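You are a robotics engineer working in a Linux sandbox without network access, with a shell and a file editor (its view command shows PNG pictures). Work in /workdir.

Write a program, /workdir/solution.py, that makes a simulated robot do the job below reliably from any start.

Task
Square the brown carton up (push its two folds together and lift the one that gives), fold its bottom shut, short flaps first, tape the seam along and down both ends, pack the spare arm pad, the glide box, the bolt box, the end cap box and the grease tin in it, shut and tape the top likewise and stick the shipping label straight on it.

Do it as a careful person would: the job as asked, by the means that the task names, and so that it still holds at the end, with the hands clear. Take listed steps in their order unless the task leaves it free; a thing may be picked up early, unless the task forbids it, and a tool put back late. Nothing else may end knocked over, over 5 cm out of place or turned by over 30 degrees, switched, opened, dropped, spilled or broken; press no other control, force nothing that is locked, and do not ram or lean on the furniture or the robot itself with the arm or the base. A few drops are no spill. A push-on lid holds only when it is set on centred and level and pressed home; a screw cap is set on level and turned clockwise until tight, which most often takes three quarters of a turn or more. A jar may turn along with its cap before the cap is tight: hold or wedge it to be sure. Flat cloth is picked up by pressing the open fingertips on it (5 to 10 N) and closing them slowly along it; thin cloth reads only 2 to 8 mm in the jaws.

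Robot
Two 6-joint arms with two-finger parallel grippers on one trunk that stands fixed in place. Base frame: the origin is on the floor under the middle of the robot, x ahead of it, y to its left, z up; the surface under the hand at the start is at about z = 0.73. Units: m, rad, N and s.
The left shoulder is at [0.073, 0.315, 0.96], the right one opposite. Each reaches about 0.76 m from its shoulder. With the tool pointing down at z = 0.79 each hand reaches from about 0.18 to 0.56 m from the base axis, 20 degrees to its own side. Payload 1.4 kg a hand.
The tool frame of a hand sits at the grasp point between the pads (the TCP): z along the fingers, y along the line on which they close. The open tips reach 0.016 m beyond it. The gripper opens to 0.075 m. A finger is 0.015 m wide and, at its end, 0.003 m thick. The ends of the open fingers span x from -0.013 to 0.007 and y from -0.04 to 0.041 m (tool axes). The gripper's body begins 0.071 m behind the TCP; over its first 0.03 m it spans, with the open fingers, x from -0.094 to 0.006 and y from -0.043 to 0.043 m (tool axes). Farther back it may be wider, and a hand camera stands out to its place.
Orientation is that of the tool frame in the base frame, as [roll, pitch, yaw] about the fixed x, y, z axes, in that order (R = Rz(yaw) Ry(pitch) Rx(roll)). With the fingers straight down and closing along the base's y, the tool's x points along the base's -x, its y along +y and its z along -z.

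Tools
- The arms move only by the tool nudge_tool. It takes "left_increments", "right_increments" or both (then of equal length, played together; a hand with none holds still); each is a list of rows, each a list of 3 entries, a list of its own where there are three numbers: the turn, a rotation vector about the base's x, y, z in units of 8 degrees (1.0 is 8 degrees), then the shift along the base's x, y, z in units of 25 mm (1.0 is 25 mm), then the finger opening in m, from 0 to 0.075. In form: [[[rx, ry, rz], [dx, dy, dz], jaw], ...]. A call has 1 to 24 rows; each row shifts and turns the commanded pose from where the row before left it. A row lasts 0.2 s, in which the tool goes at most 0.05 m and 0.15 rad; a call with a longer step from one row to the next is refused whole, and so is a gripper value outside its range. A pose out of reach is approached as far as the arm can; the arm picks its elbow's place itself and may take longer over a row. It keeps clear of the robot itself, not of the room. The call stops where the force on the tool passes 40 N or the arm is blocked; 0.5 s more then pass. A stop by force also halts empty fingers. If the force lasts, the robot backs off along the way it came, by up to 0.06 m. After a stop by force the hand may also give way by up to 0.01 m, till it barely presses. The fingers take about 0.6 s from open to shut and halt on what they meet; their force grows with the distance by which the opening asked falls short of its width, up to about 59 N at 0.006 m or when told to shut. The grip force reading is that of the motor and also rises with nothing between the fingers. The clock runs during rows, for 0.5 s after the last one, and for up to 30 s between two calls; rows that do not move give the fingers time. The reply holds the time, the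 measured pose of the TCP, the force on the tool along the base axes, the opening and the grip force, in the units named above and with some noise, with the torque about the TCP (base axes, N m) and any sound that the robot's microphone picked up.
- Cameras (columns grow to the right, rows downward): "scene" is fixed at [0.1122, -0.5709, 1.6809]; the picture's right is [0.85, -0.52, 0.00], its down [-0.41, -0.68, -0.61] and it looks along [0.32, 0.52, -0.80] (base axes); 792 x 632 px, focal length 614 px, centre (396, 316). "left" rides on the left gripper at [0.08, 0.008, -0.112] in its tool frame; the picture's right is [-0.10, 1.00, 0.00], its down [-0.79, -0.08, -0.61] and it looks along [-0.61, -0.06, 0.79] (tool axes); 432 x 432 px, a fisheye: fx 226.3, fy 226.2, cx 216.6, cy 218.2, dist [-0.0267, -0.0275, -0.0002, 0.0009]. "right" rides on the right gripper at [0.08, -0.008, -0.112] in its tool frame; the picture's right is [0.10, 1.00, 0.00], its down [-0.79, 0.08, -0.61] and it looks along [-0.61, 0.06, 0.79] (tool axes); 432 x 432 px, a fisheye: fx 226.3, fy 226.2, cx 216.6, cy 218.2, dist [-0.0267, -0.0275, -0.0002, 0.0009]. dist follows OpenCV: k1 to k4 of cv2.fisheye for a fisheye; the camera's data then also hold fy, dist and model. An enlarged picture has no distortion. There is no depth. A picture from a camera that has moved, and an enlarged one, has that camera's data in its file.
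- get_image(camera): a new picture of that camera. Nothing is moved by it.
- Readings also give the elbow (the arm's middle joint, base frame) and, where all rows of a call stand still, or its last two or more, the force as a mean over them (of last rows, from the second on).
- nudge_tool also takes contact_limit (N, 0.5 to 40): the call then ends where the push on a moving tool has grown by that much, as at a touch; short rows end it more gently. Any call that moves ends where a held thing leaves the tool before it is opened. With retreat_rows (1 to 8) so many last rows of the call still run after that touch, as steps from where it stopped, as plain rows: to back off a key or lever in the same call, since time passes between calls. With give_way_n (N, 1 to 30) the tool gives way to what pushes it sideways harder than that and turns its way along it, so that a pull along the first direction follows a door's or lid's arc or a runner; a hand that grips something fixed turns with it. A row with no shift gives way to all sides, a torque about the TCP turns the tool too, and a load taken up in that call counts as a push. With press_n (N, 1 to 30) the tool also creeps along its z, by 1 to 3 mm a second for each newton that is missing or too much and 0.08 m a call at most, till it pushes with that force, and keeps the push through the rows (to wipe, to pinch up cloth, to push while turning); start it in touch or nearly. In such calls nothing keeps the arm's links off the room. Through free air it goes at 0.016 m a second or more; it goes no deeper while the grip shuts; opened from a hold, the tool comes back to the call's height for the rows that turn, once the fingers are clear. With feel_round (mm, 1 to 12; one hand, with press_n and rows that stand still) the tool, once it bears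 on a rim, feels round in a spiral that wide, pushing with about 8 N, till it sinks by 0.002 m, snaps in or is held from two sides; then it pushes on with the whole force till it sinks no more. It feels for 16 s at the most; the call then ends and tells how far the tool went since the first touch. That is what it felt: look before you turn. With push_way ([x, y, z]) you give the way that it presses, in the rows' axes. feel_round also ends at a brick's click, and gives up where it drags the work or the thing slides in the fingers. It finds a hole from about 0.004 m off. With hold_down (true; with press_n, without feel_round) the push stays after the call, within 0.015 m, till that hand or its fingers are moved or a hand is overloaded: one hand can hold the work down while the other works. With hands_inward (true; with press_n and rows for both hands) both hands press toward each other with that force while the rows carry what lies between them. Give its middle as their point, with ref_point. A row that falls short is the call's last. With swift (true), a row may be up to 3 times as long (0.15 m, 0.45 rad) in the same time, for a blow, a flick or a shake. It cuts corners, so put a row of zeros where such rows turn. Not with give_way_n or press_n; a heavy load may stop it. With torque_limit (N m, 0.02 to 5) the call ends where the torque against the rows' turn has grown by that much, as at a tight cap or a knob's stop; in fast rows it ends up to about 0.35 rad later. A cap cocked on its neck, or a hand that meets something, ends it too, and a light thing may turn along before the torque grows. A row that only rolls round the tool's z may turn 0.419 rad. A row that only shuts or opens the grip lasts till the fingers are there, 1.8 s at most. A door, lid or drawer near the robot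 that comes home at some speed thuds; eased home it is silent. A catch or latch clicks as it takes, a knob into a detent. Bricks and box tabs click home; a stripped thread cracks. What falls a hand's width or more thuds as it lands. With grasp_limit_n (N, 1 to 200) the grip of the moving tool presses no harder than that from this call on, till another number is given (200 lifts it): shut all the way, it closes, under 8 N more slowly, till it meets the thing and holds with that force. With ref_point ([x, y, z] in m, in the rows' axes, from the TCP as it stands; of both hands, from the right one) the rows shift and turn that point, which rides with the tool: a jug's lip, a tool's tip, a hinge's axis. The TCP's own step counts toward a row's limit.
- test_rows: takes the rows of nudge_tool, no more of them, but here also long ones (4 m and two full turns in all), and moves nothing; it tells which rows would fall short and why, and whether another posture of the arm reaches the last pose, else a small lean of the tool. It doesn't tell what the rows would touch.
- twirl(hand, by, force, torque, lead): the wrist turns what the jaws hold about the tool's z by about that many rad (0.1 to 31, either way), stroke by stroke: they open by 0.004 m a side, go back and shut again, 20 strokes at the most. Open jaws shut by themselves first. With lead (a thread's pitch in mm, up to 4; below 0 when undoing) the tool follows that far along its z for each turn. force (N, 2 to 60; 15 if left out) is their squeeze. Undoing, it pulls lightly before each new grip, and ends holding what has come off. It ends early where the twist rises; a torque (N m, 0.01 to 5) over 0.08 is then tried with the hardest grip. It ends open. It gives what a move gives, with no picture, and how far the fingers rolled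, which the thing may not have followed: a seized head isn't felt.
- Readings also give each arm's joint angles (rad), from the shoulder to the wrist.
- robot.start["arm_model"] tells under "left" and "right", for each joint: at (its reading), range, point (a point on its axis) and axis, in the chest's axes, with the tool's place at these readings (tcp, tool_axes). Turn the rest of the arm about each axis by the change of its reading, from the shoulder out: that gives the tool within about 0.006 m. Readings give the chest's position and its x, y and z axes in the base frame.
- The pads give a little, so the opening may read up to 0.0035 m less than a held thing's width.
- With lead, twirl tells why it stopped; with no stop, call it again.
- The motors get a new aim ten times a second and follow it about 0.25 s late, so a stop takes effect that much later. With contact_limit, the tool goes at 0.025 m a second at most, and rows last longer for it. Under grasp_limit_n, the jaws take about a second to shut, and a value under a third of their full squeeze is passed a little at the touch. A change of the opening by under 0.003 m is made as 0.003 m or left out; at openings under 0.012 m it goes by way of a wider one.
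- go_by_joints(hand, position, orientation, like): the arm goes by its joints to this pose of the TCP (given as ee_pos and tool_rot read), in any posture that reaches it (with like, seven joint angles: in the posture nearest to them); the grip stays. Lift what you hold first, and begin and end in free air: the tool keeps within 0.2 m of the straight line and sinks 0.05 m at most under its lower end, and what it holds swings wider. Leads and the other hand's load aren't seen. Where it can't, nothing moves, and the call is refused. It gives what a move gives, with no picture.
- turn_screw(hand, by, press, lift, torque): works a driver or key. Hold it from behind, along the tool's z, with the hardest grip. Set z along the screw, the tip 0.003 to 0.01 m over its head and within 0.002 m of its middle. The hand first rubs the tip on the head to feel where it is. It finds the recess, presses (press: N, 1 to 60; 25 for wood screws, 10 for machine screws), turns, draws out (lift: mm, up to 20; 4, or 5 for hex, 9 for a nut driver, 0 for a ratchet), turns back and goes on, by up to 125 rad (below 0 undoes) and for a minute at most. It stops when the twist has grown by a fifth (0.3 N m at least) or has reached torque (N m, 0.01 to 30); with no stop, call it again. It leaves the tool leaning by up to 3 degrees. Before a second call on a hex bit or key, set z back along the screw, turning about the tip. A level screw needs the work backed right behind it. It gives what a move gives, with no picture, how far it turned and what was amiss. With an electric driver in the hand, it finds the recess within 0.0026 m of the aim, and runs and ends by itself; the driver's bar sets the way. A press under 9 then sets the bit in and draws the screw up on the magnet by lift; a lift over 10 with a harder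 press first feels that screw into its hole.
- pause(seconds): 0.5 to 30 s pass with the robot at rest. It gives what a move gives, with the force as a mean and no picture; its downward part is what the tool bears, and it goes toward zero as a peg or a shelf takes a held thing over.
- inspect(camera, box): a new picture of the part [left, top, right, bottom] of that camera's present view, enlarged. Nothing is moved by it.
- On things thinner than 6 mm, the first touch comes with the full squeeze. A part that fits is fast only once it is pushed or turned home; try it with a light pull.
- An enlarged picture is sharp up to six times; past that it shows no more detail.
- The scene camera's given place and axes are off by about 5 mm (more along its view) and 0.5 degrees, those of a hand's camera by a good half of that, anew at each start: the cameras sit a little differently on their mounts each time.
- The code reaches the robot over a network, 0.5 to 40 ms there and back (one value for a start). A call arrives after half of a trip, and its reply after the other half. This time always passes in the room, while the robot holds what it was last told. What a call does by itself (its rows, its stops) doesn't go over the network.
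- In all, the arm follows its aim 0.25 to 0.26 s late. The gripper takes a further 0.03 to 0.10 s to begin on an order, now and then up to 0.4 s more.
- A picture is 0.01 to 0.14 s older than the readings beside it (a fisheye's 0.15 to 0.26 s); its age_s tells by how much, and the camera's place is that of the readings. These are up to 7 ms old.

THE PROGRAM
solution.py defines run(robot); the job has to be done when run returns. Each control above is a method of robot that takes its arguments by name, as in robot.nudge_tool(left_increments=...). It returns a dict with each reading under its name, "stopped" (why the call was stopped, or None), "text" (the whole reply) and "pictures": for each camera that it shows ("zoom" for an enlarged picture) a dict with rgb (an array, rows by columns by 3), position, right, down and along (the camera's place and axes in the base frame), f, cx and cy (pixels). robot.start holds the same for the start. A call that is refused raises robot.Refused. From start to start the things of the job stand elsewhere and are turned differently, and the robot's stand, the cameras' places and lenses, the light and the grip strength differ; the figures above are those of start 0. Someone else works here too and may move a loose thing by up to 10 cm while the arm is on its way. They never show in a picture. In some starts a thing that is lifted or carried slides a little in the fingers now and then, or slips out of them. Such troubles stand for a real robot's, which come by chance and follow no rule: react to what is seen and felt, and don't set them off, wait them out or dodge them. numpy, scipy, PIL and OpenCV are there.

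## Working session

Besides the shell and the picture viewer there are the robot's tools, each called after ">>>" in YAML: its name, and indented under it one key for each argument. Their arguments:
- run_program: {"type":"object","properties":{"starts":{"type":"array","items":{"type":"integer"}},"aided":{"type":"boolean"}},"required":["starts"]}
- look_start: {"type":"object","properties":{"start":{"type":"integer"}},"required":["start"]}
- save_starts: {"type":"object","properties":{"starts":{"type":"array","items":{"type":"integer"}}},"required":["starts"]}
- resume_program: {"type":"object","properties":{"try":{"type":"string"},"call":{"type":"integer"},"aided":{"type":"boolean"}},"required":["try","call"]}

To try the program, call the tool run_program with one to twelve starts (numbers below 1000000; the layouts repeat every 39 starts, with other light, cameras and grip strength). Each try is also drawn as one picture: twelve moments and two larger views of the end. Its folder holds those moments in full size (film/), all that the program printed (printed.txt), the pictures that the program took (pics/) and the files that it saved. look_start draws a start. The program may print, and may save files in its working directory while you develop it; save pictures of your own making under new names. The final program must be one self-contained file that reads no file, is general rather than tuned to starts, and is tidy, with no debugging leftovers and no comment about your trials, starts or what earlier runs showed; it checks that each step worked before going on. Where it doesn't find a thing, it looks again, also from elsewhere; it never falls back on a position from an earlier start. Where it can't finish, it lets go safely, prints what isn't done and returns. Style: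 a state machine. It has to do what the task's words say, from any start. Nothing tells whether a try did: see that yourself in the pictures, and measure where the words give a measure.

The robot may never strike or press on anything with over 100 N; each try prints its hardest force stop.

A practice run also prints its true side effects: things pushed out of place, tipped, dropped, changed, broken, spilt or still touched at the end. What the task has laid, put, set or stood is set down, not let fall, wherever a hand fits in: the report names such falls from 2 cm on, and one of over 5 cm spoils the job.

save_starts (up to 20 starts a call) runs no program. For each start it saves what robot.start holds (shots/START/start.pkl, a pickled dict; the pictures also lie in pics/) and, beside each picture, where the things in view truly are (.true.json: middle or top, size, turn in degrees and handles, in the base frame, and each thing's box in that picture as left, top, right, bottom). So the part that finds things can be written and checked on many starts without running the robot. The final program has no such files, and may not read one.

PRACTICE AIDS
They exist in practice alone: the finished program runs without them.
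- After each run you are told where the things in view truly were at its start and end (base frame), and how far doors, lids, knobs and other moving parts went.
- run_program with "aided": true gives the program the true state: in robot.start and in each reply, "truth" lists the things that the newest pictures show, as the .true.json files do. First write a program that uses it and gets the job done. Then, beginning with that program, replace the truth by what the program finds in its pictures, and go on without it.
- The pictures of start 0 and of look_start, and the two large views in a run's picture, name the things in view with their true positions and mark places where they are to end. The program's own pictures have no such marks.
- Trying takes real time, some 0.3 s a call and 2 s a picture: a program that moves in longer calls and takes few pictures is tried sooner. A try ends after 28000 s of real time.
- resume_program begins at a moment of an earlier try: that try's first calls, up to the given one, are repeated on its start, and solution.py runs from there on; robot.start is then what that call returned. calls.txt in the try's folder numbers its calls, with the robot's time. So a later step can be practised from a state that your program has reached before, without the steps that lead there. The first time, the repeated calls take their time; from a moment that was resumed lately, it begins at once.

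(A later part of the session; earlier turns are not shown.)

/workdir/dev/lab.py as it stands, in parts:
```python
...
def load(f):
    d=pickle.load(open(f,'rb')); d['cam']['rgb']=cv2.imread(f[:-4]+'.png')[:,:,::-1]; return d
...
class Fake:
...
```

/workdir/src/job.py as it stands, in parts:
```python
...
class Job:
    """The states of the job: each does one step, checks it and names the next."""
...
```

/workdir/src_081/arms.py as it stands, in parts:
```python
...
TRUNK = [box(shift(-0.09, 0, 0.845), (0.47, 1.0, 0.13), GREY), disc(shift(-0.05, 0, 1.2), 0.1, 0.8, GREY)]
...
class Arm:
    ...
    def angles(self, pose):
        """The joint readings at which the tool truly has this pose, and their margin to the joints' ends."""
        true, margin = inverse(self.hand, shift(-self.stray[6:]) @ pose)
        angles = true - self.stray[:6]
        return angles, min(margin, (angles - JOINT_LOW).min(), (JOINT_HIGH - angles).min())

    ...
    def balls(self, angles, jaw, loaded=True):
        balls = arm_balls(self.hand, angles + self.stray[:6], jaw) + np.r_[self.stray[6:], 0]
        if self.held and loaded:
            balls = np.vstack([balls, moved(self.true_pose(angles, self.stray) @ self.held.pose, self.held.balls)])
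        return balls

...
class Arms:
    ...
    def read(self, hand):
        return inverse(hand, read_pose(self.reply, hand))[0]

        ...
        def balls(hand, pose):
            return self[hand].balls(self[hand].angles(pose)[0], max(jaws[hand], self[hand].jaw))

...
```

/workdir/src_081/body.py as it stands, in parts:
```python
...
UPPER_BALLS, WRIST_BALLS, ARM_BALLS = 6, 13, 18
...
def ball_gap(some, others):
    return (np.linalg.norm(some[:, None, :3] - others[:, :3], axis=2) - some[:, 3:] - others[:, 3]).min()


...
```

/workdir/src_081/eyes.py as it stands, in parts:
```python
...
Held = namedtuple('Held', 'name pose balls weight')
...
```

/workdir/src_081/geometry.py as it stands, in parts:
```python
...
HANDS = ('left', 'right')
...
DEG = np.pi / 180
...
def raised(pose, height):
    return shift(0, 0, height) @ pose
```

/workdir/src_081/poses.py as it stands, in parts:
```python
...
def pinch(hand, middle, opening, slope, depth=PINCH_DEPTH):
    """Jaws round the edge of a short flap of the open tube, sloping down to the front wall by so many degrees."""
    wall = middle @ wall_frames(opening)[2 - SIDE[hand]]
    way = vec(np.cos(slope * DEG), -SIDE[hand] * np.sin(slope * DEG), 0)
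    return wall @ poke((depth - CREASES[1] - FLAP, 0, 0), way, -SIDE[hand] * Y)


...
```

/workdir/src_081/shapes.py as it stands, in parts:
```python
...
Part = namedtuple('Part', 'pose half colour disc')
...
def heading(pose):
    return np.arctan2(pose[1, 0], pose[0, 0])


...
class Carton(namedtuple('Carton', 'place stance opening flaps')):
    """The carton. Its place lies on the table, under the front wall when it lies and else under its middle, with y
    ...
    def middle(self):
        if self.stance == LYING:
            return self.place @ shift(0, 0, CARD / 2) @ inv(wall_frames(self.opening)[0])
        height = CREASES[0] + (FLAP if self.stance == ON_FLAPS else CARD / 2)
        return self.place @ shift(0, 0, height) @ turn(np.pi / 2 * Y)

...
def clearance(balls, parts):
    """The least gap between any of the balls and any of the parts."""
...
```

View /workdir/runs/081_start7/film/11_260s.png

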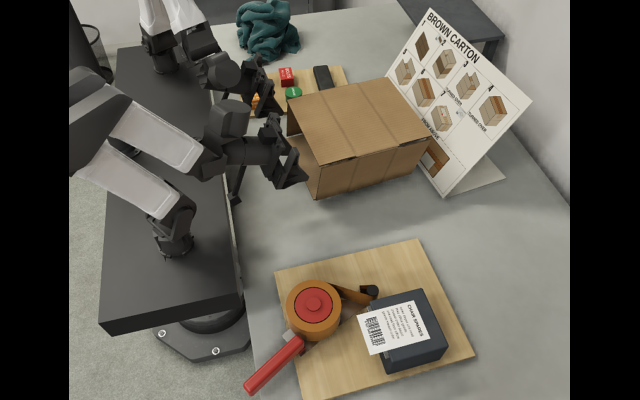

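```bash
cd /workdir && cat dev/dry.py; cat > dev/t30.py <<'E'
exec(open('/workdir/dev/lab.py').read())
np.set_printoptions(precision=3,suppress=True,linewidth=200)
def job_at(run,state):
    st=pickle.load(open(f'/workdir/runs/{run}/marks.pkl','rb'))[state]; j=Job(Fake(int(run.split('start')[1])%39))
    j.__dict__.update(st['job']); j.eyes.__dict__.update(st['eyes']); j.eyes.carton=Carton(*st['carton']); j.eyes.leaflet=[Part(*p) for p in st['leaflet']]
    for h in HANDS: j.arms[h].__dict__.update(st['arms'][h]); j.arms[h].held=st['held'][h] and Held(*st['held'][h])
    j.arms.reply=st['reply']; return j
if __name__=='__main__':
  for run in ('081_start7','081_start0','081_start1','081_start2','081_start13','081_start18'):
    j=job_at(run,'stand_up'); c=j.eyes.carton; print(run,c.place[:2,3],heading(c.place)/DEG,c.opening/DEG)
    for h in HANDS:
        a=j.arms[h]
        for T in (raised(pinch(h,c.middle(),c.opening,26,-0.018),0.04),pinch(h,c.middle(),c.opening,26,-0.008),pinch(h,c.middle(),c.opening,26)):
            q,m=a.angles(T); B=a.balls(q,0.04); g=[clearance(B[i:i+1],TRUNK) for i in range(UPPER_BALLS,len(B))]; i=int(np.argmin(g))+UPPER_BALLS
            print('  ',h,'m %.2f'%m,q,'gap %.0f'%(min(g)*1000),i,B[i],'self %.0f'%(1000*ball_gap(B[:UPPER_BALLS],B[ARM_BALLS:])))
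E
python3 dev/t30.py
```

```text
"""dry run of job states on a saved layout with a perfect fake robot and perfect eyes; reports reach margins and clearances"""
exec(open('/workdir/dev/layouts.py').read().split("if __name__")[0])
class Ideal:
    class Refused(Exception): pass
    def __init__(s,n): s.start=start_of(n); s.calls=0; s.rows=0; s.width=0.003
    def reply(s):
        r={'stopped':None,'text':''}
        for h in HANDS:
            a=s.arms[h]; T=forward(h,a.angles(a.goal)[0])[0]
            r[h+'_ee_pos']=T[:3,3]; r[h+'_tool_rot']=Rotation.from_matrix(T[:3,:3]).as_euler('xyz'); r[h+'_opening']=max(a.jaw,s.width); r['heard']='rip'; r[h+'_joint angles']=0
        return r
    def nudge_tool(s,**k): s.calls+=1; s.rows+=len(next(iter(k.values()))); return s.reply()
    def pause(s,**k): return s.reply()
    go_by_joints=pause
def fine(jaw):
    zs=np.linspace(0.016,-0.07,12); far=np.interp(-zs,-FINGER[:,0],FINGER[:,1]); th=np.interp(-zs,-FINGER[:,0],FINGER[:,2])
    return np.array([(x,sd*(jaw/2+k*t),z,0) for z,f,t in zip(zs,far,th) for x in np.linspace(f,0.006,4) for sd in(-1,1) for k in(0,1)])
LEAFLETS=pickle.load(open('/workdir/dev/leaflets.pkl','rb')); LEAFLETS.update({0:level(.669,.03,3*DEG),7:level(.661,-.024,8*DEG),10:level(.745,-.155,13*DEG),13:level(.718,-.153,-6*DEG),16:level(.722,-.073,0),11:level(.745,-.12,2*DEG),18:level(.69,-.105,7*DEG)})
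def dry(n):
    C,P,th=layout(n); r=Ideal(n); j=Job(r); r.arms=j.arms; j.eyes.things=dict(P); j.eyes.carton=C
    j.eyes.look=lambda *c:[]; j.eyes.overlook=lambda *a:[]; j.eyes.first_look=j.eyes.find_small_things=j.eyes.find_leaflet=lambda *v:0; j.eyes.leaflet=placed(LEAFLETS[n],LEAFLET); j.eyes.adjust=lambda s,p,*a:(p,0.3); j.eyes.calibrate=lambda *a:1
    def find(views,guesses=None,**k):
        if guesses: j.eyes.carton=guesses[{'squeeze':1,'square_up':2,'fold_long':1}.get(j.state,0)]
        return j.eyes.carton
    j.eyes.find_carton=find; j.eyes.find_held=j.eyes.sight_fingertips=lambda *a:1; j.eyes.find_flaps=lambda v,f:j.eyes.carton.flaps[f]/DEG
    def findthing(name,views,*a): r.width=HANDLING.get(name,[0.003])[0]; return j.eyes.things[name]
    j.eyes.find=findthing
    board=j.look_at_board; j.look_at_board=lambda g: board(blend(j.eyes.things['order board'],g,1/0.7))
    for k in('order board','packing board','gun','feeder','label'):
        if k in P: j.eyes.things[k]=slid(P[k],(0,0,-np.pi*np.round(heading(P[k])/np.pi)))
    play=j.arms.play; j.worst={}; j.tag=''
    def watch(paths,jaws=None,*a,**k):
        A=j.arms; n=max(map(len,paths.values())); line=sys._getframe(1)
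        while 'job.py' not in line.f_code.co_filename or line.f_code.co_name in('travel','park','go_to_carton'): line=line.f_back
        around=j.eyes.parts('carton',*[x.held.name for x in A.arm.values() if x.held],*j.ignore,*{'take':[line.f_locals.get('name')],'put':[line.f_locals.get('name')]+(['packing board'] if line.f_locals.get('name')=='gun' else []),'move_gun':['gun'],'pack':list(j.eyes.load)+[line.f_locals.get('name')],'label':['label'],'press_label':['label']}.get(line.f_code.co_name,[]),*(['order board']+list(ITEMS) if j.state.endswith('board') and line.f_code.co_name in('haul','drag') else []))
        for i in range(n):
            T={h:paths[h][min(i,len(paths[h])-1)] if h in paths else A[h].goal for h in HANDS}; q={h:A[h].angles(T[h]) for h in HANDS}
            jw={h:np.atleast_1d((jaws or {}).get(h,A[h].jaw)) for h in HANDS}; jw={h:v[min(i,len(v)-1)] for h,v in jw.items()}
            B={h:A[h].balls(q[h][0],jw[h]) for h in HANDS}; w={}; pts={}
            for h in HANDS:
                w['reach '+h[0]]=q[h][1]; pts[h]=np.vstack([B[h][UPPER_BALLS:ARM_BALLS+len(PALM)],moved(T[h],fine(jw[h])),B[h][ARM_BALLS+len(PALM)+2*len(FINGER_BALLS):]]); w['around '+h[0]]=clearance(pts[h],around); w['leaflet '+h[0]]=clearance(B[h][UPPER_BALLS:],j.eyes.leaflet); w['trunk '+h[0]]=clearance(B[h][UPPER_BALLS:],TRUNK[:1]); w['mast '+h[0]]=clearance(B[h][UPPER_BALLS:],TRUNK[1:])
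                w['table '+h[0]]=clearance(B[h][UPPER_BALLS:ARM_BALLS+len(PALM)],FIXED[2:3]); w['self '+h[0]]=ball_gap(B[h][:UPPER_BALLS],B[h][ARM_BALLS:])
            if j.state=='pack' and not A['left'].held and line.f_code.co_name=='take': w['carton l']=clearance(pts['left'],j.eyes.carton.parts())-0.01
            w['arms']=ball_gap(B['left'],B['right'])
            for key,v in w.items():
                if v<j.worst.get(key,(9,))[0]:
                    why=''; h={'l':'left','r':'right'}.get(key[-1])
                    if 'reach' in key: d=np.r_[q[h][0]-JOINT_LOW,JOINT_HIGH-q[h][0]]; why=' %s%d'%('-+'[d.argmin()//6],d.argmin()%6) if d.min()<v+1e-6 else ' far'
                    if 'around' in key and v<0.004: b=pts[h]; near=min((k for k in j.eyes.things if any(p.pose is not None and np.allclose(p.pose,placed(j.eyes.things[k],SHAPES[k])[0].pose) for p in around)),key=lambda k:clearance(b,placed(j.eyes.things[k],SHAPES[k]))); why=' '+near[:7]
                    j.worst[key]=(v,line.f_lineno,why)
        return play(paths,jaws,*a,**k)
    j.arms.play=watch; j.ignore=()
    return j
def report(j,n,state):
    bad={k:v for k,v in j.worst.items() if v[0]<(0.04 if 'reach' in k else 0.03 if 'trunk' in k else 0.004)}; j.worst={}
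    if bad: print(n,state,'; '.join('%s %.3f@%d%s'%(k,*v) for k,v in bad.items()))
def go(n,stop=None):
    j=dry(n); st='survey'
    while st and st!=stop:
        j.state=st
        try: nxt=getattr(j,st)()
        except Trouble as t:
            import traceback; print(n,st,'TROUBLE',t,[f.lineno for f in traceback.extract_tb(t.__traceback__) if 'job.py' in f.filename]); return j
        report(j,n,st); st=nxt
        if j.state=='centre' and os.environ.get('V'): print(n,'tube',j.eyes.carton.place[:2,3])
        if j.state=='fetch_board' and os.environ.get('V'): print(n,'fetch_board',j.eyes.carton.place[:2,3],j.eyes.things['order board'][:2,3])
    return j
if __name__=='__main__' and len(sys.argv)>1:
    for n in sys.argv[1:]: j=go(int(n)); print(n,'calls',j.arms.robot.calls,'rows',j.arms.robot.rows)
081_start7 [ 0.492 -0.031] 5.934741046039758 83.410993331511
   left m 0.51 [-1.096  0.228  2.367  0.016  1.028 -0.749] gap -2 25 [0.165 0.051 0.837 0.022] self 184
   left m 0.53 [-1.065  0.376  2.405 -0.212  1.01  -0.701] gap 8 25 [0.175 0.052 0.797 0.022] self 187
   left m 0.57 [-0.989  0.406  2.382 -0.31   0.963 -0.592] gap 34 25 [0.201 0.054 0.797 0.022] self 194
   right m 0.07 [ 0.58  -0.231  2.984 -0.728 -0.372  0.274] gap 23 25 [ 0.19  -0.192  0.837  0.022] self 70
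   right m 0.05 [ 0.555  0.176  3.004 -1.16  -0.349  0.262] gap 20 12 [ 0.168 -0.239  0.971  0.045] self 79
   right m 0.14 [ 0.5    0.229  2.912 -1.129 -0.301  0.235] gap 31 12 [ 0.191 -0.234  0.971  0.045] self 103
081_start0 [0.523 0.007] 7.7073846991429145 84.28589631449739
   left m 0.51 [-1.047  0.114  2.494 -0.173  1.022 -0.783] gap 26 25 [0.193 0.079 0.838 0.022] self 159
   left m 0.51 [-1.013  0.283  2.537 -0.429  1.002 -0.732] gap 36 25 [0.203 0.081 0.798 0.022] self 163
   left m 0.54 [-0.929  0.319  2.514 -0.534  0.948 -0.619] gap 62 25 [0.229 0.084 0.798 0.022] self 172
   right m 0.30 [ 0.565  0.069  2.754 -0.732 -0.334  0.306] gap 59 25 [ 0.226 -0.162  0.837  0.022] self 132
   right m 0.31 [ 0.548  0.329  2.748 -0.989 -0.319  0.297] gap 40 12 [ 0.203 -0.206  0.971  0.045] self 138
   right m 0.40 [ 0.509  0.377  2.65  -0.945 -0.284  0.279] gap 58 12 [ 0.227 -0.201  0.971  0.045] self 158
081_start1 [ 0.55  -0.016] 0.26492252668071964 86.36977779892553
   left m 0.53 [-0.826  0.186  2.528 -0.503  0.767 -0.362] gap 65 25 [0.232 0.101 0.838 0.022] self 172
   left m 0.52 [-0.801  0.377  2.535 -0.715  0.747 -0.341] gap 60 12 [0.222 0.135 0.982 0.045] self 177
   left m 0.59 [-0.741  0.424  2.462 -0.718  0.697 -0.295] gap 77 12 [0.245 0.134 0.98  0.045] self 189
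   right m 0.34 [ 0.644  0.068  2.712 -0.673 -0.525  0.425] gap 66 25 [ 0.233 -0.143  0.837  0.022] self 139
   right m 0.34 [ 0.62   0.309  2.715 -0.925 -0.504  0.411] gap 49 12 [ 0.213 -0.189  0.975  0.045] self 144
   right m 0.42 [ 0.565  0.359  2.629 -0.904 -0.456  0.38 ] gap 67 12 [ 0.237 -0.186  0.974  0.045] self 161
081_start2 [ 0.528 -0.036] 7.220737023868859 81.8458584179855
   left m 0.53 [-1.017  0.319  2.258 -0.022  0.983 -0.692] gap 32 25 [0.199 0.036 0.837 0.022] self 203
   left m 0.55 [-0.99   0.457  2.286 -0.222  0.967 -0.652] gap 42 25 [0.209 0.038 0.797 0.022] self 206
   left m 0.59 [-0.922  0.489  2.252 -0.296  0.923 -0.56 ] gap 68 25 [0.235 0.041 0.797 0.022] self 214
   right m 0.16 [ 0.38  -0.07   2.895 -0.834 -0.163  0.314] gap 63 25 [ 0.23  -0.206  0.837  0.022] self 97
   right m 0.16 [ 0.368  0.262  2.895 -1.167 -0.152  0.309] gap 37 12 [ 0.202 -0.245  0.969  0.045] self 107
   right m 0.26 [ 0.341  0.309  2.793 -1.114 -0.128  0.297] gap 56 12 [ 0.227 -0.241  0.968  0.045] self 128
081_start13 [ 0.539 -0.038] -2.4441957543789927 84.33627136545915
   left m 0.54 [-0.91   0.178  2.515 -0.517  0.822 -0.406] gap 60 25 [0.227 0.091 0.838 0.022] self 173
   left m 0.53 [-0.884  0.365  2.526 -0.731  0.802 -0.383] gap 60 12 [0.221 0.121 0.983 0.045] self 178
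   left m 0.60 [-0.822  0.412  2.456 -0.743  0.751 -0.332] gap 76 12 [0.244 0.118 0.981 0.045] self 189
   right m 0.22 [ 0.691 -0.072  2.831 -0.715 -0.586  0.459] gap 50 25 [ 0.217 -0.153  0.837  0.022] self 106
   right m 0.20 [ 0.66   0.222  2.849 -1.037 -0.56   0.439] gap 40 12 [ 0.198 -0.207  0.976  0.045] self 114
   right m 0.28 [ 0.589  0.274  2.771 -1.034 -0.499  0.396] gap 55 12 [ 0.221 -0.205  0.974  0.045] self 131
081_start18 [ 0.504 -0.029] 5.912634351303389 81.90960073658124
   left m 0.48 [-1.106  0.235  2.345 -0.003  1.055 -0.847] gap 10 25 [0.177 0.05  0.837 0.022] self 186
   left m 0.50 [-1.075  0.38   2.385 -0.23   1.039 -0.797] gap 20 25 [0.187 0.051 0.797 0.022] self 189
   left m 0.54 [-0.999  0.409  2.364 -0.333  0.993 -0.685] gap 46 25 [0.213 0.054 0.797 0.022] self 196
   right m 0.10 [ 0.527 -0.163  2.949 -0.773 -0.339  0.322] gap 35 25 [ 0.202 -0.192  0.837  0.022] self 80
   right m 0.09 [ 0.506  0.212  2.961 -1.162 -0.321  0.312] gap 23 12 [ 0.178 -0.241  0.97   0.045] self 90
   right m 0.19 [ 0.46   0.261  2.865 -1.122 -0.279  0.29 ] gap 37 12 [ 0.202 -0.235  0.969  0.045] self 113
```

```bash
cd /workdir && X='roll |ribs|down[0-9]|grip [lr]' dev/g 081_start13 "== fetch_board" 150 | head -38; echo; X='roll |ribs|down[0-9]|grip [lr]' dev/g 081_start1 "== fetch_board" 150 | head -30;  X='roll |ribs|down[0-9]|grip [lr]' dev/g 081_start1 "== return_board" 150 | head -26
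```

```text
383 == fetch_board t=503
385 find met [0.96 0.94] order board at 0.512 0.283 0.729 3 err -0.3 0.6 -1.1 mm 0.3 deg
389 carton met [0.39 0.39] at 0.413 -0.046 47 open 89 flaps 3/-1/-2/-1 err [5.5 1.6 0.7] 0.1 tilt 0 open 88.2 bot 90/90/90/90
395   haul lag [ 1. -3. -2. 1.] pull [0. 0. 0. 0.]
396   haul lag [ 1. -2. 0. -1.] pull [ 0.1 -0.1 -0.1 0. ]
402 carton met [0.45 0.44] at 0.378 -0.001 48 open 89 flaps 3/-1/-3/-1 err [ 5.2 -1.7 0.6] -1.3 tilt -0 open 88.2 bot 90/90/90/90
406 find met [0.76 0.53] order board at 0.512 0.283 0.730 3 err -0.7 0.7 -0.5 mm 0.3 deg
409   haul lag [ 0. -1.] pull [0. 0.]
410   haul lag [-7. -3.] pull [ 0. -0.]
411   haul lag [-10. -3.] pull [-0.1 -0.1]
412   haul lag [-9. -3.] pull [-0.4 -0.2]
413   haul lag [-9. -3.] pull [-0.6 -0.2]
414   haul lag [-9. -3.] pull [-0.7 -0.3]
415   haul lag [-8. -3.] pull [-0.9 -0.4]
419 find met [0.15 0.52] order board at 0.511 0.286 0.735 3 err -0.4 3.3 5.0 mm 0.0 deg
420    TROUBLE fetch_board the order board didn't follow T[0.373 0.000 0.782] b-131 tilt -0 open 88.2 bot 90/90/90/90 F [0 0 0] [ 0 0 -1]
420 == recover t=546
429 carton met [0.68] at 0.372 -0.000 50 open 89 flaps 2/3/0/2 err [-0.3 -1.2 1. ] 0.7 tilt -0 open 88.2 bot 90/90/90/90
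429 == fetch_board t=557
431 find met [0.70 0.68] order board at 0.512 0.285 0.735 3 err -0.0 2.3 4.8 mm 0.3 deg
435 find met [0.53 0.71] order board at 0.512 0.284 0.728 3 err 0.7 1.2 -2.1 mm 0.6 deg
438   haul lag [18. -5.] pull [0. 0.]
439   haul lag [27. -7.] pull [ 0.4 -0.1]
440   haul lag [28. -7.] pull [ 0.9 -0.3]
441   haul lag [28. -7.] pull [ 1.6 -0.4]
442   haul lag [27. -7.] pull [ 2.1 -0.6]
443   haul lag [27. -7.] pull [ 2.7 -0.7]
444   haul lag [26. -7.] pull [ 3.3 -0.9]
448 find met [0.17 0.50] order board at 0.411 0.295 0.734 2 err -0.6 4.2 4.3 mm -0.5 deg
449    TROUBLE fetch_board the order board didn't follow T[0.373 0.000 0.782] b-131 tilt -0 open 88.2 bot 90/90/90/90 F [ 0 -1 1] [ 0 0 -1]
449 == recover t=578
458 carton met [0.70] at 0.373 0.002 50 open 89 flaps 0/4/1/1 err [-0. 0.7 1. ] 0.6 tilt -0 open 88.2 bot 90/90/90/90
458 == fetch_board t=590
460 find met [0.89 0.77] order board at 0.412 0.293 0.734 3 err 0.0 2.0 3.6 mm -0.1 deg
464 carton met [0.32 0.32] at 0.377 0.000 49 open 89 flaps -0/4/0/1 err [ 4.4 -0.6 0.6] -0.9 tilt -0 open 88.2 bot 90/90/90/90
470   haul lag [ 1. 0. -0. 2.] pull [0. 0. 0. 0.]
476 carton met [0.36 0.36] at 0.377 0.020 52 open 89 flaps 0/4/-2/0 err [ 5.4 -0.2 0.7] -1.4 tilt -0 open 88.2 bot 90/90/90/90
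477 == pack t=612

334 == fetch_board t=449
336 find met [0.81 0.81] order board at 0.590 0.333 0.727 -9 err 0.5 0.2 -2.7 mm 0.0 deg
340 carton met [0.51] at 0.420 -0.028 50 open 88 flaps 2/-1/0/1 err [ 4.9 -3.7 0.7] -0.2 tilt 0 open 87.9 bot 90/90/90/93
346   haul lag [-1. 0. 2. -1.] pull [0. 0. 0. 0.]
347   haul lag [ 0. -0. -1. 1.] pull [-0. 0. 0.1 -0.1]
348   haul lag [-2. 0. -0. -1.] pull [-0. -0. 0.1 0. ]
354 carton met [0.48] at 0.375 0.043 52 open 88 flaps 1/-2/-2/1 err [4.9 0.4 0.7] -0.9 tilt 0 open 87.8 bot 90/90/90/93
358 find met [0.56 0.68] order board at 0.588 0.333 0.734 -9 err -2.1 0.6 3.7 mm 0.0 deg
361   haul lag [31. 3.] pull [0. 0.]
362   haul lag [19. 1.] pull [0.7 0.1]
363   haul lag [14. -0.] pull [1.1 0.1]
364   haul lag [10. -1.] pull [1.4 0.1]
365   haul lag [ 1. -3.] pull [1.6 0.1]
366   haul lag [ 0. -2.] pull [ 1.6 -0. ]
370 find met [0.74 0.73] order board at 0.455 0.331 0.729 -9 err -3.0 1.8 -0.5 mm -0.4 deg
371    TROUBLE fetch_board the order board didn't follow T[0.369 0.042 0.782] b-127 tilt 0 open 87.9 bot 90/90/90/93 F [0 0 0] [ 1 1 -4]
371 == recover t=490
380 carton met [0.68] at 0.367 0.042 54 open 88 flaps 4/0/-0/1 err [-2.9 -0.4 1. ] 0.7 tilt 0 open 87.9 bot 90/90/90/93
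380 == fetch_board t=502
382 find met [0.88 0.87] order board at 0.455 0.333 0.730 -9 err -3.1 3.8 -0.2 mm 0.3 deg
386 find met [0.88 0.88] order board at 0.457 0.330 0.730 -9 err -1.2 1.0 -0.4 mm 0.1 deg
389   haul lag [ 9. -0.] pull [0. 0.]
390   haul lag [ 9. -2.] pull [ 0.2 -0. ]
391   haul lag [ 9. -2.] pull [ 0.4 -0. ]
392   haul lag [ 9. -2.] pull [ 0.6 -0.1]
393   haul lag [ 9. -2.] pull [ 0.8 -0.1]
394   haul lag [ 9. -2.] pull [ 1. -0.2]
398 find met [0.83 0.84] order board at 0.427 0.330 0.729 -9 err -5.2 2.2 -1.1 mm -0.4 deg
398 == pack t=522
401 find met [0.73] spare arm pad at 0.310 0.350 0.742 83 err 1.1 3.9 -0.9 mm -0.5 deg
521 == return_board t=706
523 find met [0.71 0.56] order board at 0.432 0.329 0.728 -9 err 0.1 1.4 -1.5 mm -0.3 deg
526 find met [0.81 0.82] order board at 0.431 0.330 0.732 -9 err -1.2 1.6 2.0 mm -0.3 deg
529   haul lag [-12. -2.] pull [0. 0.]
530   haul lag [-9. -1.] pull [-0.6 -0.1]
531   haul lag [-4. 0.] pull [-1. -0.2]
532   haul lag [-0. -0.] pull [-1.2 -0.2]
533   haul lag [-2. 0.] pull [-1.2 -0.2]
534   haul lag [-0. 0.] pull [-1.3 -0.1]
538 find met [0.71 0.70] order board at 0.564 0.333 0.733 -9 err -3.6 0.4 2.8 mm -0.5 deg
539    TROUBLE return_board the order board didn't follow T[0.376 0.045 0.782] b-125 tilt -0 open 87.8 bot 90/90/90/90 F [-1 0 3] [0 0 1]
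539 == recover t=726
548 carton met [0.61] at 0.369 0.049 55 open 88 flaps 2/3/-2/-3 err [-6.2 4.3 1. ] 0.0 tilt -0 open 87.8 bot 90/90/90/90
548 == return_board t=738
550 find met [0.85 0.85] order board at 0.565 0.338 0.731 -8 err -2.6 5.3 1.4 mm 0.4 deg
553 find met [0.77 0.77] order board at 0.564 0.334 0.731 -8 err -3.8 0.8 0.8 mm -0.2 deg
556   haul lag [-10. -3.] pull [0. 0.]
557   haul lag [-10. -3.] pull [-0.5 -0.1]
558   haul lag [-10. -3.] pull [-0.9 -0.2]
559   haul lag [-10. -2.] pull [-1.4 -0.4]
560   haul lag [-10. -2.] pull [-1.9 -0.5]
564 find met [0.74 0.72] order board at 0.598 0.336 0.732 -8 err -3.0 0.1 2.0 mm -0.0 deg
568 carton met [0.48] at 0.380 0.044 55 open 88 flaps 1/2/-4/-1 err [ 4.5 -1.4 0.7] -0.4 tilt 0 open 87.8 bot 90/90/90/90
574   haul lag [ 5. -2. 1. 1.] pull [0. 0. 0. 0.]
575   haul lag [ 4. -1. 2. 0.] pull [ 0.3 -0.1 0.1 0. ]
576   haul lag [ 4. -1. 1. 1.] pull [ 0.4 -0.1 0.2 0. ]
```

```bash
cd /workdir && sed -n '403,420p' runs/081_start13/calls.txt | tr '\n' ';'; dev/pc 081_start13 480 3 405 406 418 419 434 435
```

```text
403 526.6 s nudge_tool;404 530.1 s nudge_tool;405 530.1 s inspect;406 530.2 s get_image;407 533.0 s nudge_tool;408 534.7 s nudge_tool;409 535.8 s nudge_tool;410 537.0 s nudge_tool;411 538.1 s nudge_tool;412 539.2 s nudge_tool;413 540.4 s nudge_tool;414 541.5 s nudge_tool;415 542.6 s nudge_tool;416 544.0 s nudge_tool;417 545.5 s nudge_tool;418 545.5 s inspect;419 545.6 s get_image;420 546.2 s inspect;344 347 ['000_left.png', '000_right.png', '000_scene.png', '002_scene.png', '003_left.png']
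```

View /workdir/view/m.png

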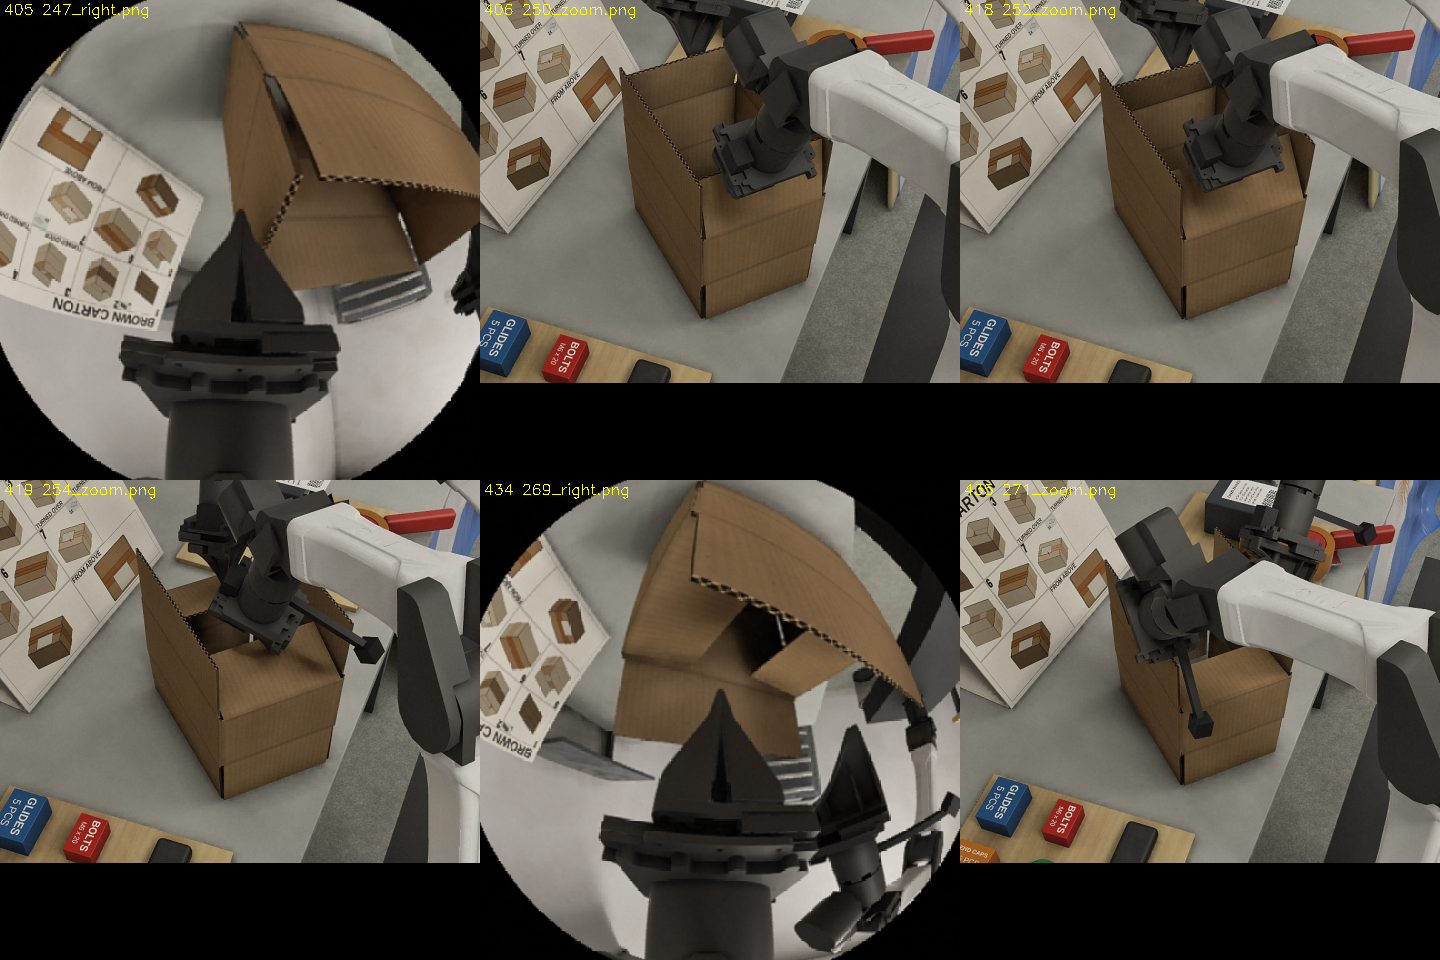

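```bash
cd /workdir && cat dev/pc; ls runs/081_start13/pics/*.png | xargs -n1 basename | sed 's/.png//' | tr '\n' ' ' | cut -c1-3000 | fold -w 200 | tail -12; grep -cE "inspect|get_image" runs/081_start13/calls.txt
```

```text
#!/usr/bin/env python3
# pc RUN size cols call call ...: sheet of the pictures taken at these calls
exec(open('/workdir/dev/lab.py').read())
run='/workdir/runs/'+sys.argv[1]; s=int(sys.argv[2]); ims=[]
calls=[int(l.split()[0]) for l in open(run+'/calls.txt') if l.split()[0].isdigit() and l.split()[3] in('get_image','inspect')]
files=sorted(f for f in glob.glob(run+'/pics/*.png')); print(len(calls),len(files),[os.path.basename(f) for f in files[:5]])
files=files[len(files)-len(calls):] if len(files)>=len(calls) else files
calls=calls[len(calls)-len(files):]
for n in sys.argv[4:]:
    f=files[int(np.argmin(np.abs(np.array(calls)-int(n))))]; i=cv2.imread(f); i=cv2.resize(i,None,fx=s/max(i.shape),fy=s/max(i.shape),interpolation=cv2.INTER_AREA); cv2.putText(i,n+' '+os.path.basename(f),(3,14),0,.5,(0,255,255)); ims.append(i)
sheet(ims,int(sys.argv[3]))
_left 1071_right 1076_zoom 1077_left 1078_right 109_zoom 1106_zoom 1107_left 1108_right 110_left 111_right 112_zoom 1143_zoom 1144_right 1151_zoom 1152_right 1153_zoom 1154_left 1156_zoom 1157_left 11
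58_right 1173_zoom 1174_left 1175_right 1177_zoom 1178_right 1180_zoom 1181_right 1188_zoom 1189_right 1195_zoom 1196_right 1198_zoom 1199_right 1209_zoom 1210_right 1212_zoom 1213_right 1217_zoom 121
9_zoom 121_zoom 1223_zoom 1224_right 122_left 1235_zoom 1236_left 1237_right 123_right 124_zoom 125_left 126_right 128_zoom 129_left 130_right 143_zoom 145_zoom 147_zoom 150_zoom 152_zoom 154_zoom 156
_zoom 158_zoom 163_zoom 166_zoom 171_zoom 172_left 173_right 175_zoom 176_left 177_right 188_zoom 192_zoom 193_left 194_right 196_zoom 199_zoom 202_zoom 204_zoom 207_zoom 208_left 209_right 212_zoom 2
13_left 214_right 224_zoom 233_zoom 236_zoom 237_left 238_right 245_zoom 246_left 247_right 250_zoom 252_zoom 254_zoom 256_zoom 258_zoom 261_zoom 264_zoom 267_zoom 268_left 269_right 271_zoom 272_left
 273_right 276_zoom 278_zoom 283_zoom 285_zoom 289_zoom 291_zoom 293_zoom 295_zoom 299_zoom 300_left 301_right 305_zoom 306_right 317_zoom 318_left 319_right 325_zoom 326_left 327_right 354_zoom 355_l
eft 356_right 392_zoom 393_right 399_zoom 400_right 401_zoom 402_left 404_zoom 405_left 406_right 415_zoom 420_zoom 421_left 422_right 423_zoom 424_left 426_zoom 427_left 428_right 440_zoom 441_left 4
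42_right 445_zoom 446_left 459_zoom 460_left 461_zoom 468_zoom 469_left 470_right 471_zoom 472_left 475_zoom 476_left 489_zoom 490_left 491_zoom 498_zoom 499_left 500_right 501_zoom 502_left 504_zoom 
505_left 506_right 517_zoom 518_left 519_right 522_zoom 523_left 525_zoom 526_left 536_left 546_left 549_zoom 550_left 560_left 571_left 574_zoom 575_left 585_left 595_left 598_zoom 599_left 609_left 
621_left 624_zoom 625_left 632_left 644_left 646_zoom 647_left 649_zoom 650_left 659_zoom 660_left 662_zoom 663_left 664_right 678_zoom 679_left 680_right 682_zoom 683_left 684_right 687_zoom 689_zoom
 691_zoom 693_zoom 695_zoom 697_zoom 700_zoom 703_zoom 704_left 705_right 707_zoom 708_left 709_right 712_zoom 714_zoom 718_zoom 720_zoom 724_zoom 726_zoom 728_zoom 730_zoom 733_zoom 734_left 735_righ
t 740_zoom 741_right 751_zoom 752_left 753_right 758_zoom 759_left 760_right 787_zoom 788_left 789_right 820_zoom 828_zoom 829_left 830_right 832_zoom 833_right 839_zoom 840_right 841_zoom 842_left 84
344
```

```bash
cd /workdir && sed -i "s|files=sorted(f for f in glob.glob(run+'/pics/\*.png'));|files=sorted(glob.glob(run+'/pics/*.png'),key=lambda f:int(os.path.basename(f).split('_')[0]));|; s| print(len(calls),len(files).*||" dev/pc && dev/pc 081_start13 480 3 405 406 418 419 434 435
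```

```text
(no output)
```

View /workdir/view/m.png

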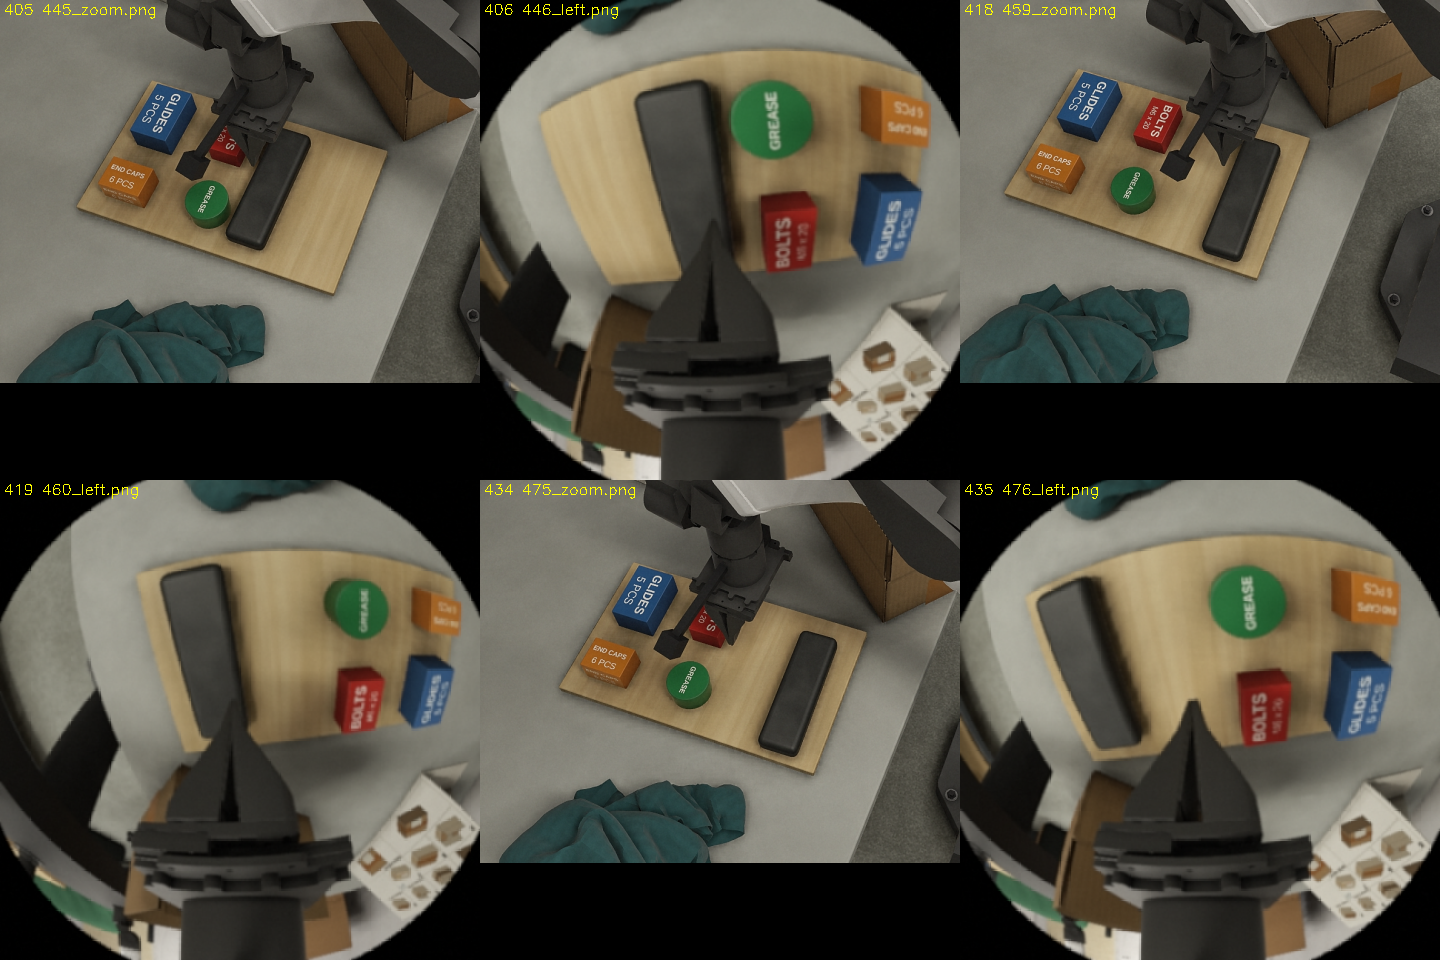

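```bash
cd /workdir && for r in 081_start13 082_start13 082_start1 082_start2 082_start18 081_start0 081_start1 081_start2 081_start18; do echo $r; grep -E "clamp|f[0-9]+ nearer|gave|== square_up" runs/$r/log.txt | awk '/square_up/{exit} {print}' | sed -E 's/.*clamp left \[ *([-0-9.]+) +([-0-9.]+) +([-0-9.]+) *\] right \[ *([-0-9.]+) +([-0-9.]+) +([-0-9.]+) *\] floor ([-0-9.]+) over ([-0-9.]+).*/[\1 \4 fl \7 over \8]/; s/.* (f[0-9]+|gave) nearer ([-0-9.]+) .* tilt (-?[0-9]+) open ([0-9.]+) .*F \[.*\] \[ *-?[0-9]+ +-?[0-9]+ +(-?[0-9]+)\]/\1:t\3,o\4,z\5/' | tr '\n' ' '; echo; done
```

```text
081_start13
[-35.6 -33.1 fl -0.41 over 4.67] [-35.6 -33.4 fl -0.41 over 8.58] f4:t0,o2.0,z1 f7:t0,o2.0,z1 f7:t-3,o2.0,z1 f10:t-3,o2.0,z0 f13:t-3,o2.0,z0 f17:t-3,o2.0,z0 gave:t-12,o2.0,z-1 [-35.4 -33.1 fl -0.94 over 4.63] [-35.4 -32. fl -0.94 over 9.99] f4:t0,o2.0,z0 f7:t0,o2.0,z0 f7:t-3,o2.0,z1 f10:t-3,o2.0,z0 f12:t-3,o2.0,z0 f15:t0,o9.2,z0 f18:t-0,o10.1,z-1 f21:t0,o10.4,z-1 gave:t0,o33.9,z-1 
082_start13
[-35.3 -35.1 fl -1.39 over 5.45] [-35.4 -34.7 fl -1.39 over 8.97] f4:t-0,o2.0,z0 f7:t0,o2.0,z0 f7:t-3,o2.0,z0 f10:t-3,o2.0,z0 f13:t-4,o2.0,z-1 f17:t-4,o2.0,z-1 gave:t-13,o2.0,z-2 [-32.2 -33.3 fl -1.27 over 4.49] [-32.4 -35.6 fl -1.27 over 9.62] f4:t0,o2.0,z0 f7:t0,o2.0,z0 f7:t-3,o2.0,z0 f10:t-3,o2.0,z0 f12:t-3,o2.0,z0 f15:t-0,o9.9,z0 f18:t0,o10.6,z0 f21:t0,o10.9,z0 gave:t-0,o33.6,z-1 
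082_start1
[-33.6 -30.7 fl -1.29 over 6.88] [-33.6 -34.5 fl -1.29 over 7.57] [-33.5 -34.8 fl -1.29 over 10.07] f4:t-0,o2.0,z0 f7:t-0,o2.0,z1 f7:t-2,o2.0,z1 f10:t-1,o4.7,z1 f13:t0,o8.0,z1 f17:t0,o8.2,z1 gave:t-0,o34.5,z0 
082_start2
[-30.7 -29.9 fl -0.20 over 8.04] [-30.4 -29.8 fl -0.20 over 10.50] f4:t0,o2.0,z1 f7:t0,o2.0,z1 f7:t-3,o2.0,z1 f10:t0,o9.3,z1 f13:t0,o10.1,z1 f17:t0,o10.7,z0 gave:t0,o36.4,z1 
082_start18
[-25.9 -33.9 fl -1.70 over 4.55] [-26. -33.9 fl -1.70 over 10.10] f4:t0,o2.0,z1 f7:t0,o2.0,z1 f7:t-2,o2.0,z2 f10:t-2,o2.0,z2 f13:t0,o8.4,z2 f17:t0,o9.2,z1 gave:t0,o33.5,z1 
081_start0
[-31.9 -36.7 fl 0.09 over 1.47] [-32. -28.8 fl 0.09 over 15.56] [-32.1 -30. fl 0.09 over 12.80] [-32.1 -32.9 fl 0.09 over 9.88] f4:t0,o2.0,z1 f7:t0,o2.0,z1 f7:t-3,o2.0,z2 f10:t0,o8.5,z2 f13:t0,o8.8,z1 f17:t0,o9.9,z1 gave:t0,o34.3,z1 
081_start1
[-36. -35.1 fl -0.38 over 2.65] [-36. -33.6 fl -0.38 over 11.47] f4:t-0,o2.0,z0 f7:t-0,o2.0,z0 f7:t-2,o2.0,z1 f10:t-2,o2.0,z1 f13:t0,o8.2,z0 f17:t0,o8.5,z0 gave:t-0,o34.4,z0 
081_start2
[-31.9 -32.9 fl -0.90 over 6.08] [-31.9 -31.9 fl -0.90 over 8.16] [-32. -30.9 fl -0.90 over 10.45] f4:t-0,o2.0,z0 f7:t0,o2.0,z0 f7:t-3,o2.0,z1 f10:t-3,o2.0,z0 f13:t0,o9.6,z0 f17:t0,o9.7,z0 gave:t-0,o33.6,z0 
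081_start18
[-26.9 -36.1 fl -1.69 over 4.89] [-26.9 -35.6 fl -1.69 over 7.37] [-26.9 -35.2 fl -1.69 over 10.93] f4:t-0,o2.0,z2 f7:t-0,o2.0,z2 f7:t-3,o2.0,z2 f10:t-3,o2.0,z2 f13:t-3,o2.0,z2 f17:t0,o9.8,z1 gave:t0,o33.9,z1 
```

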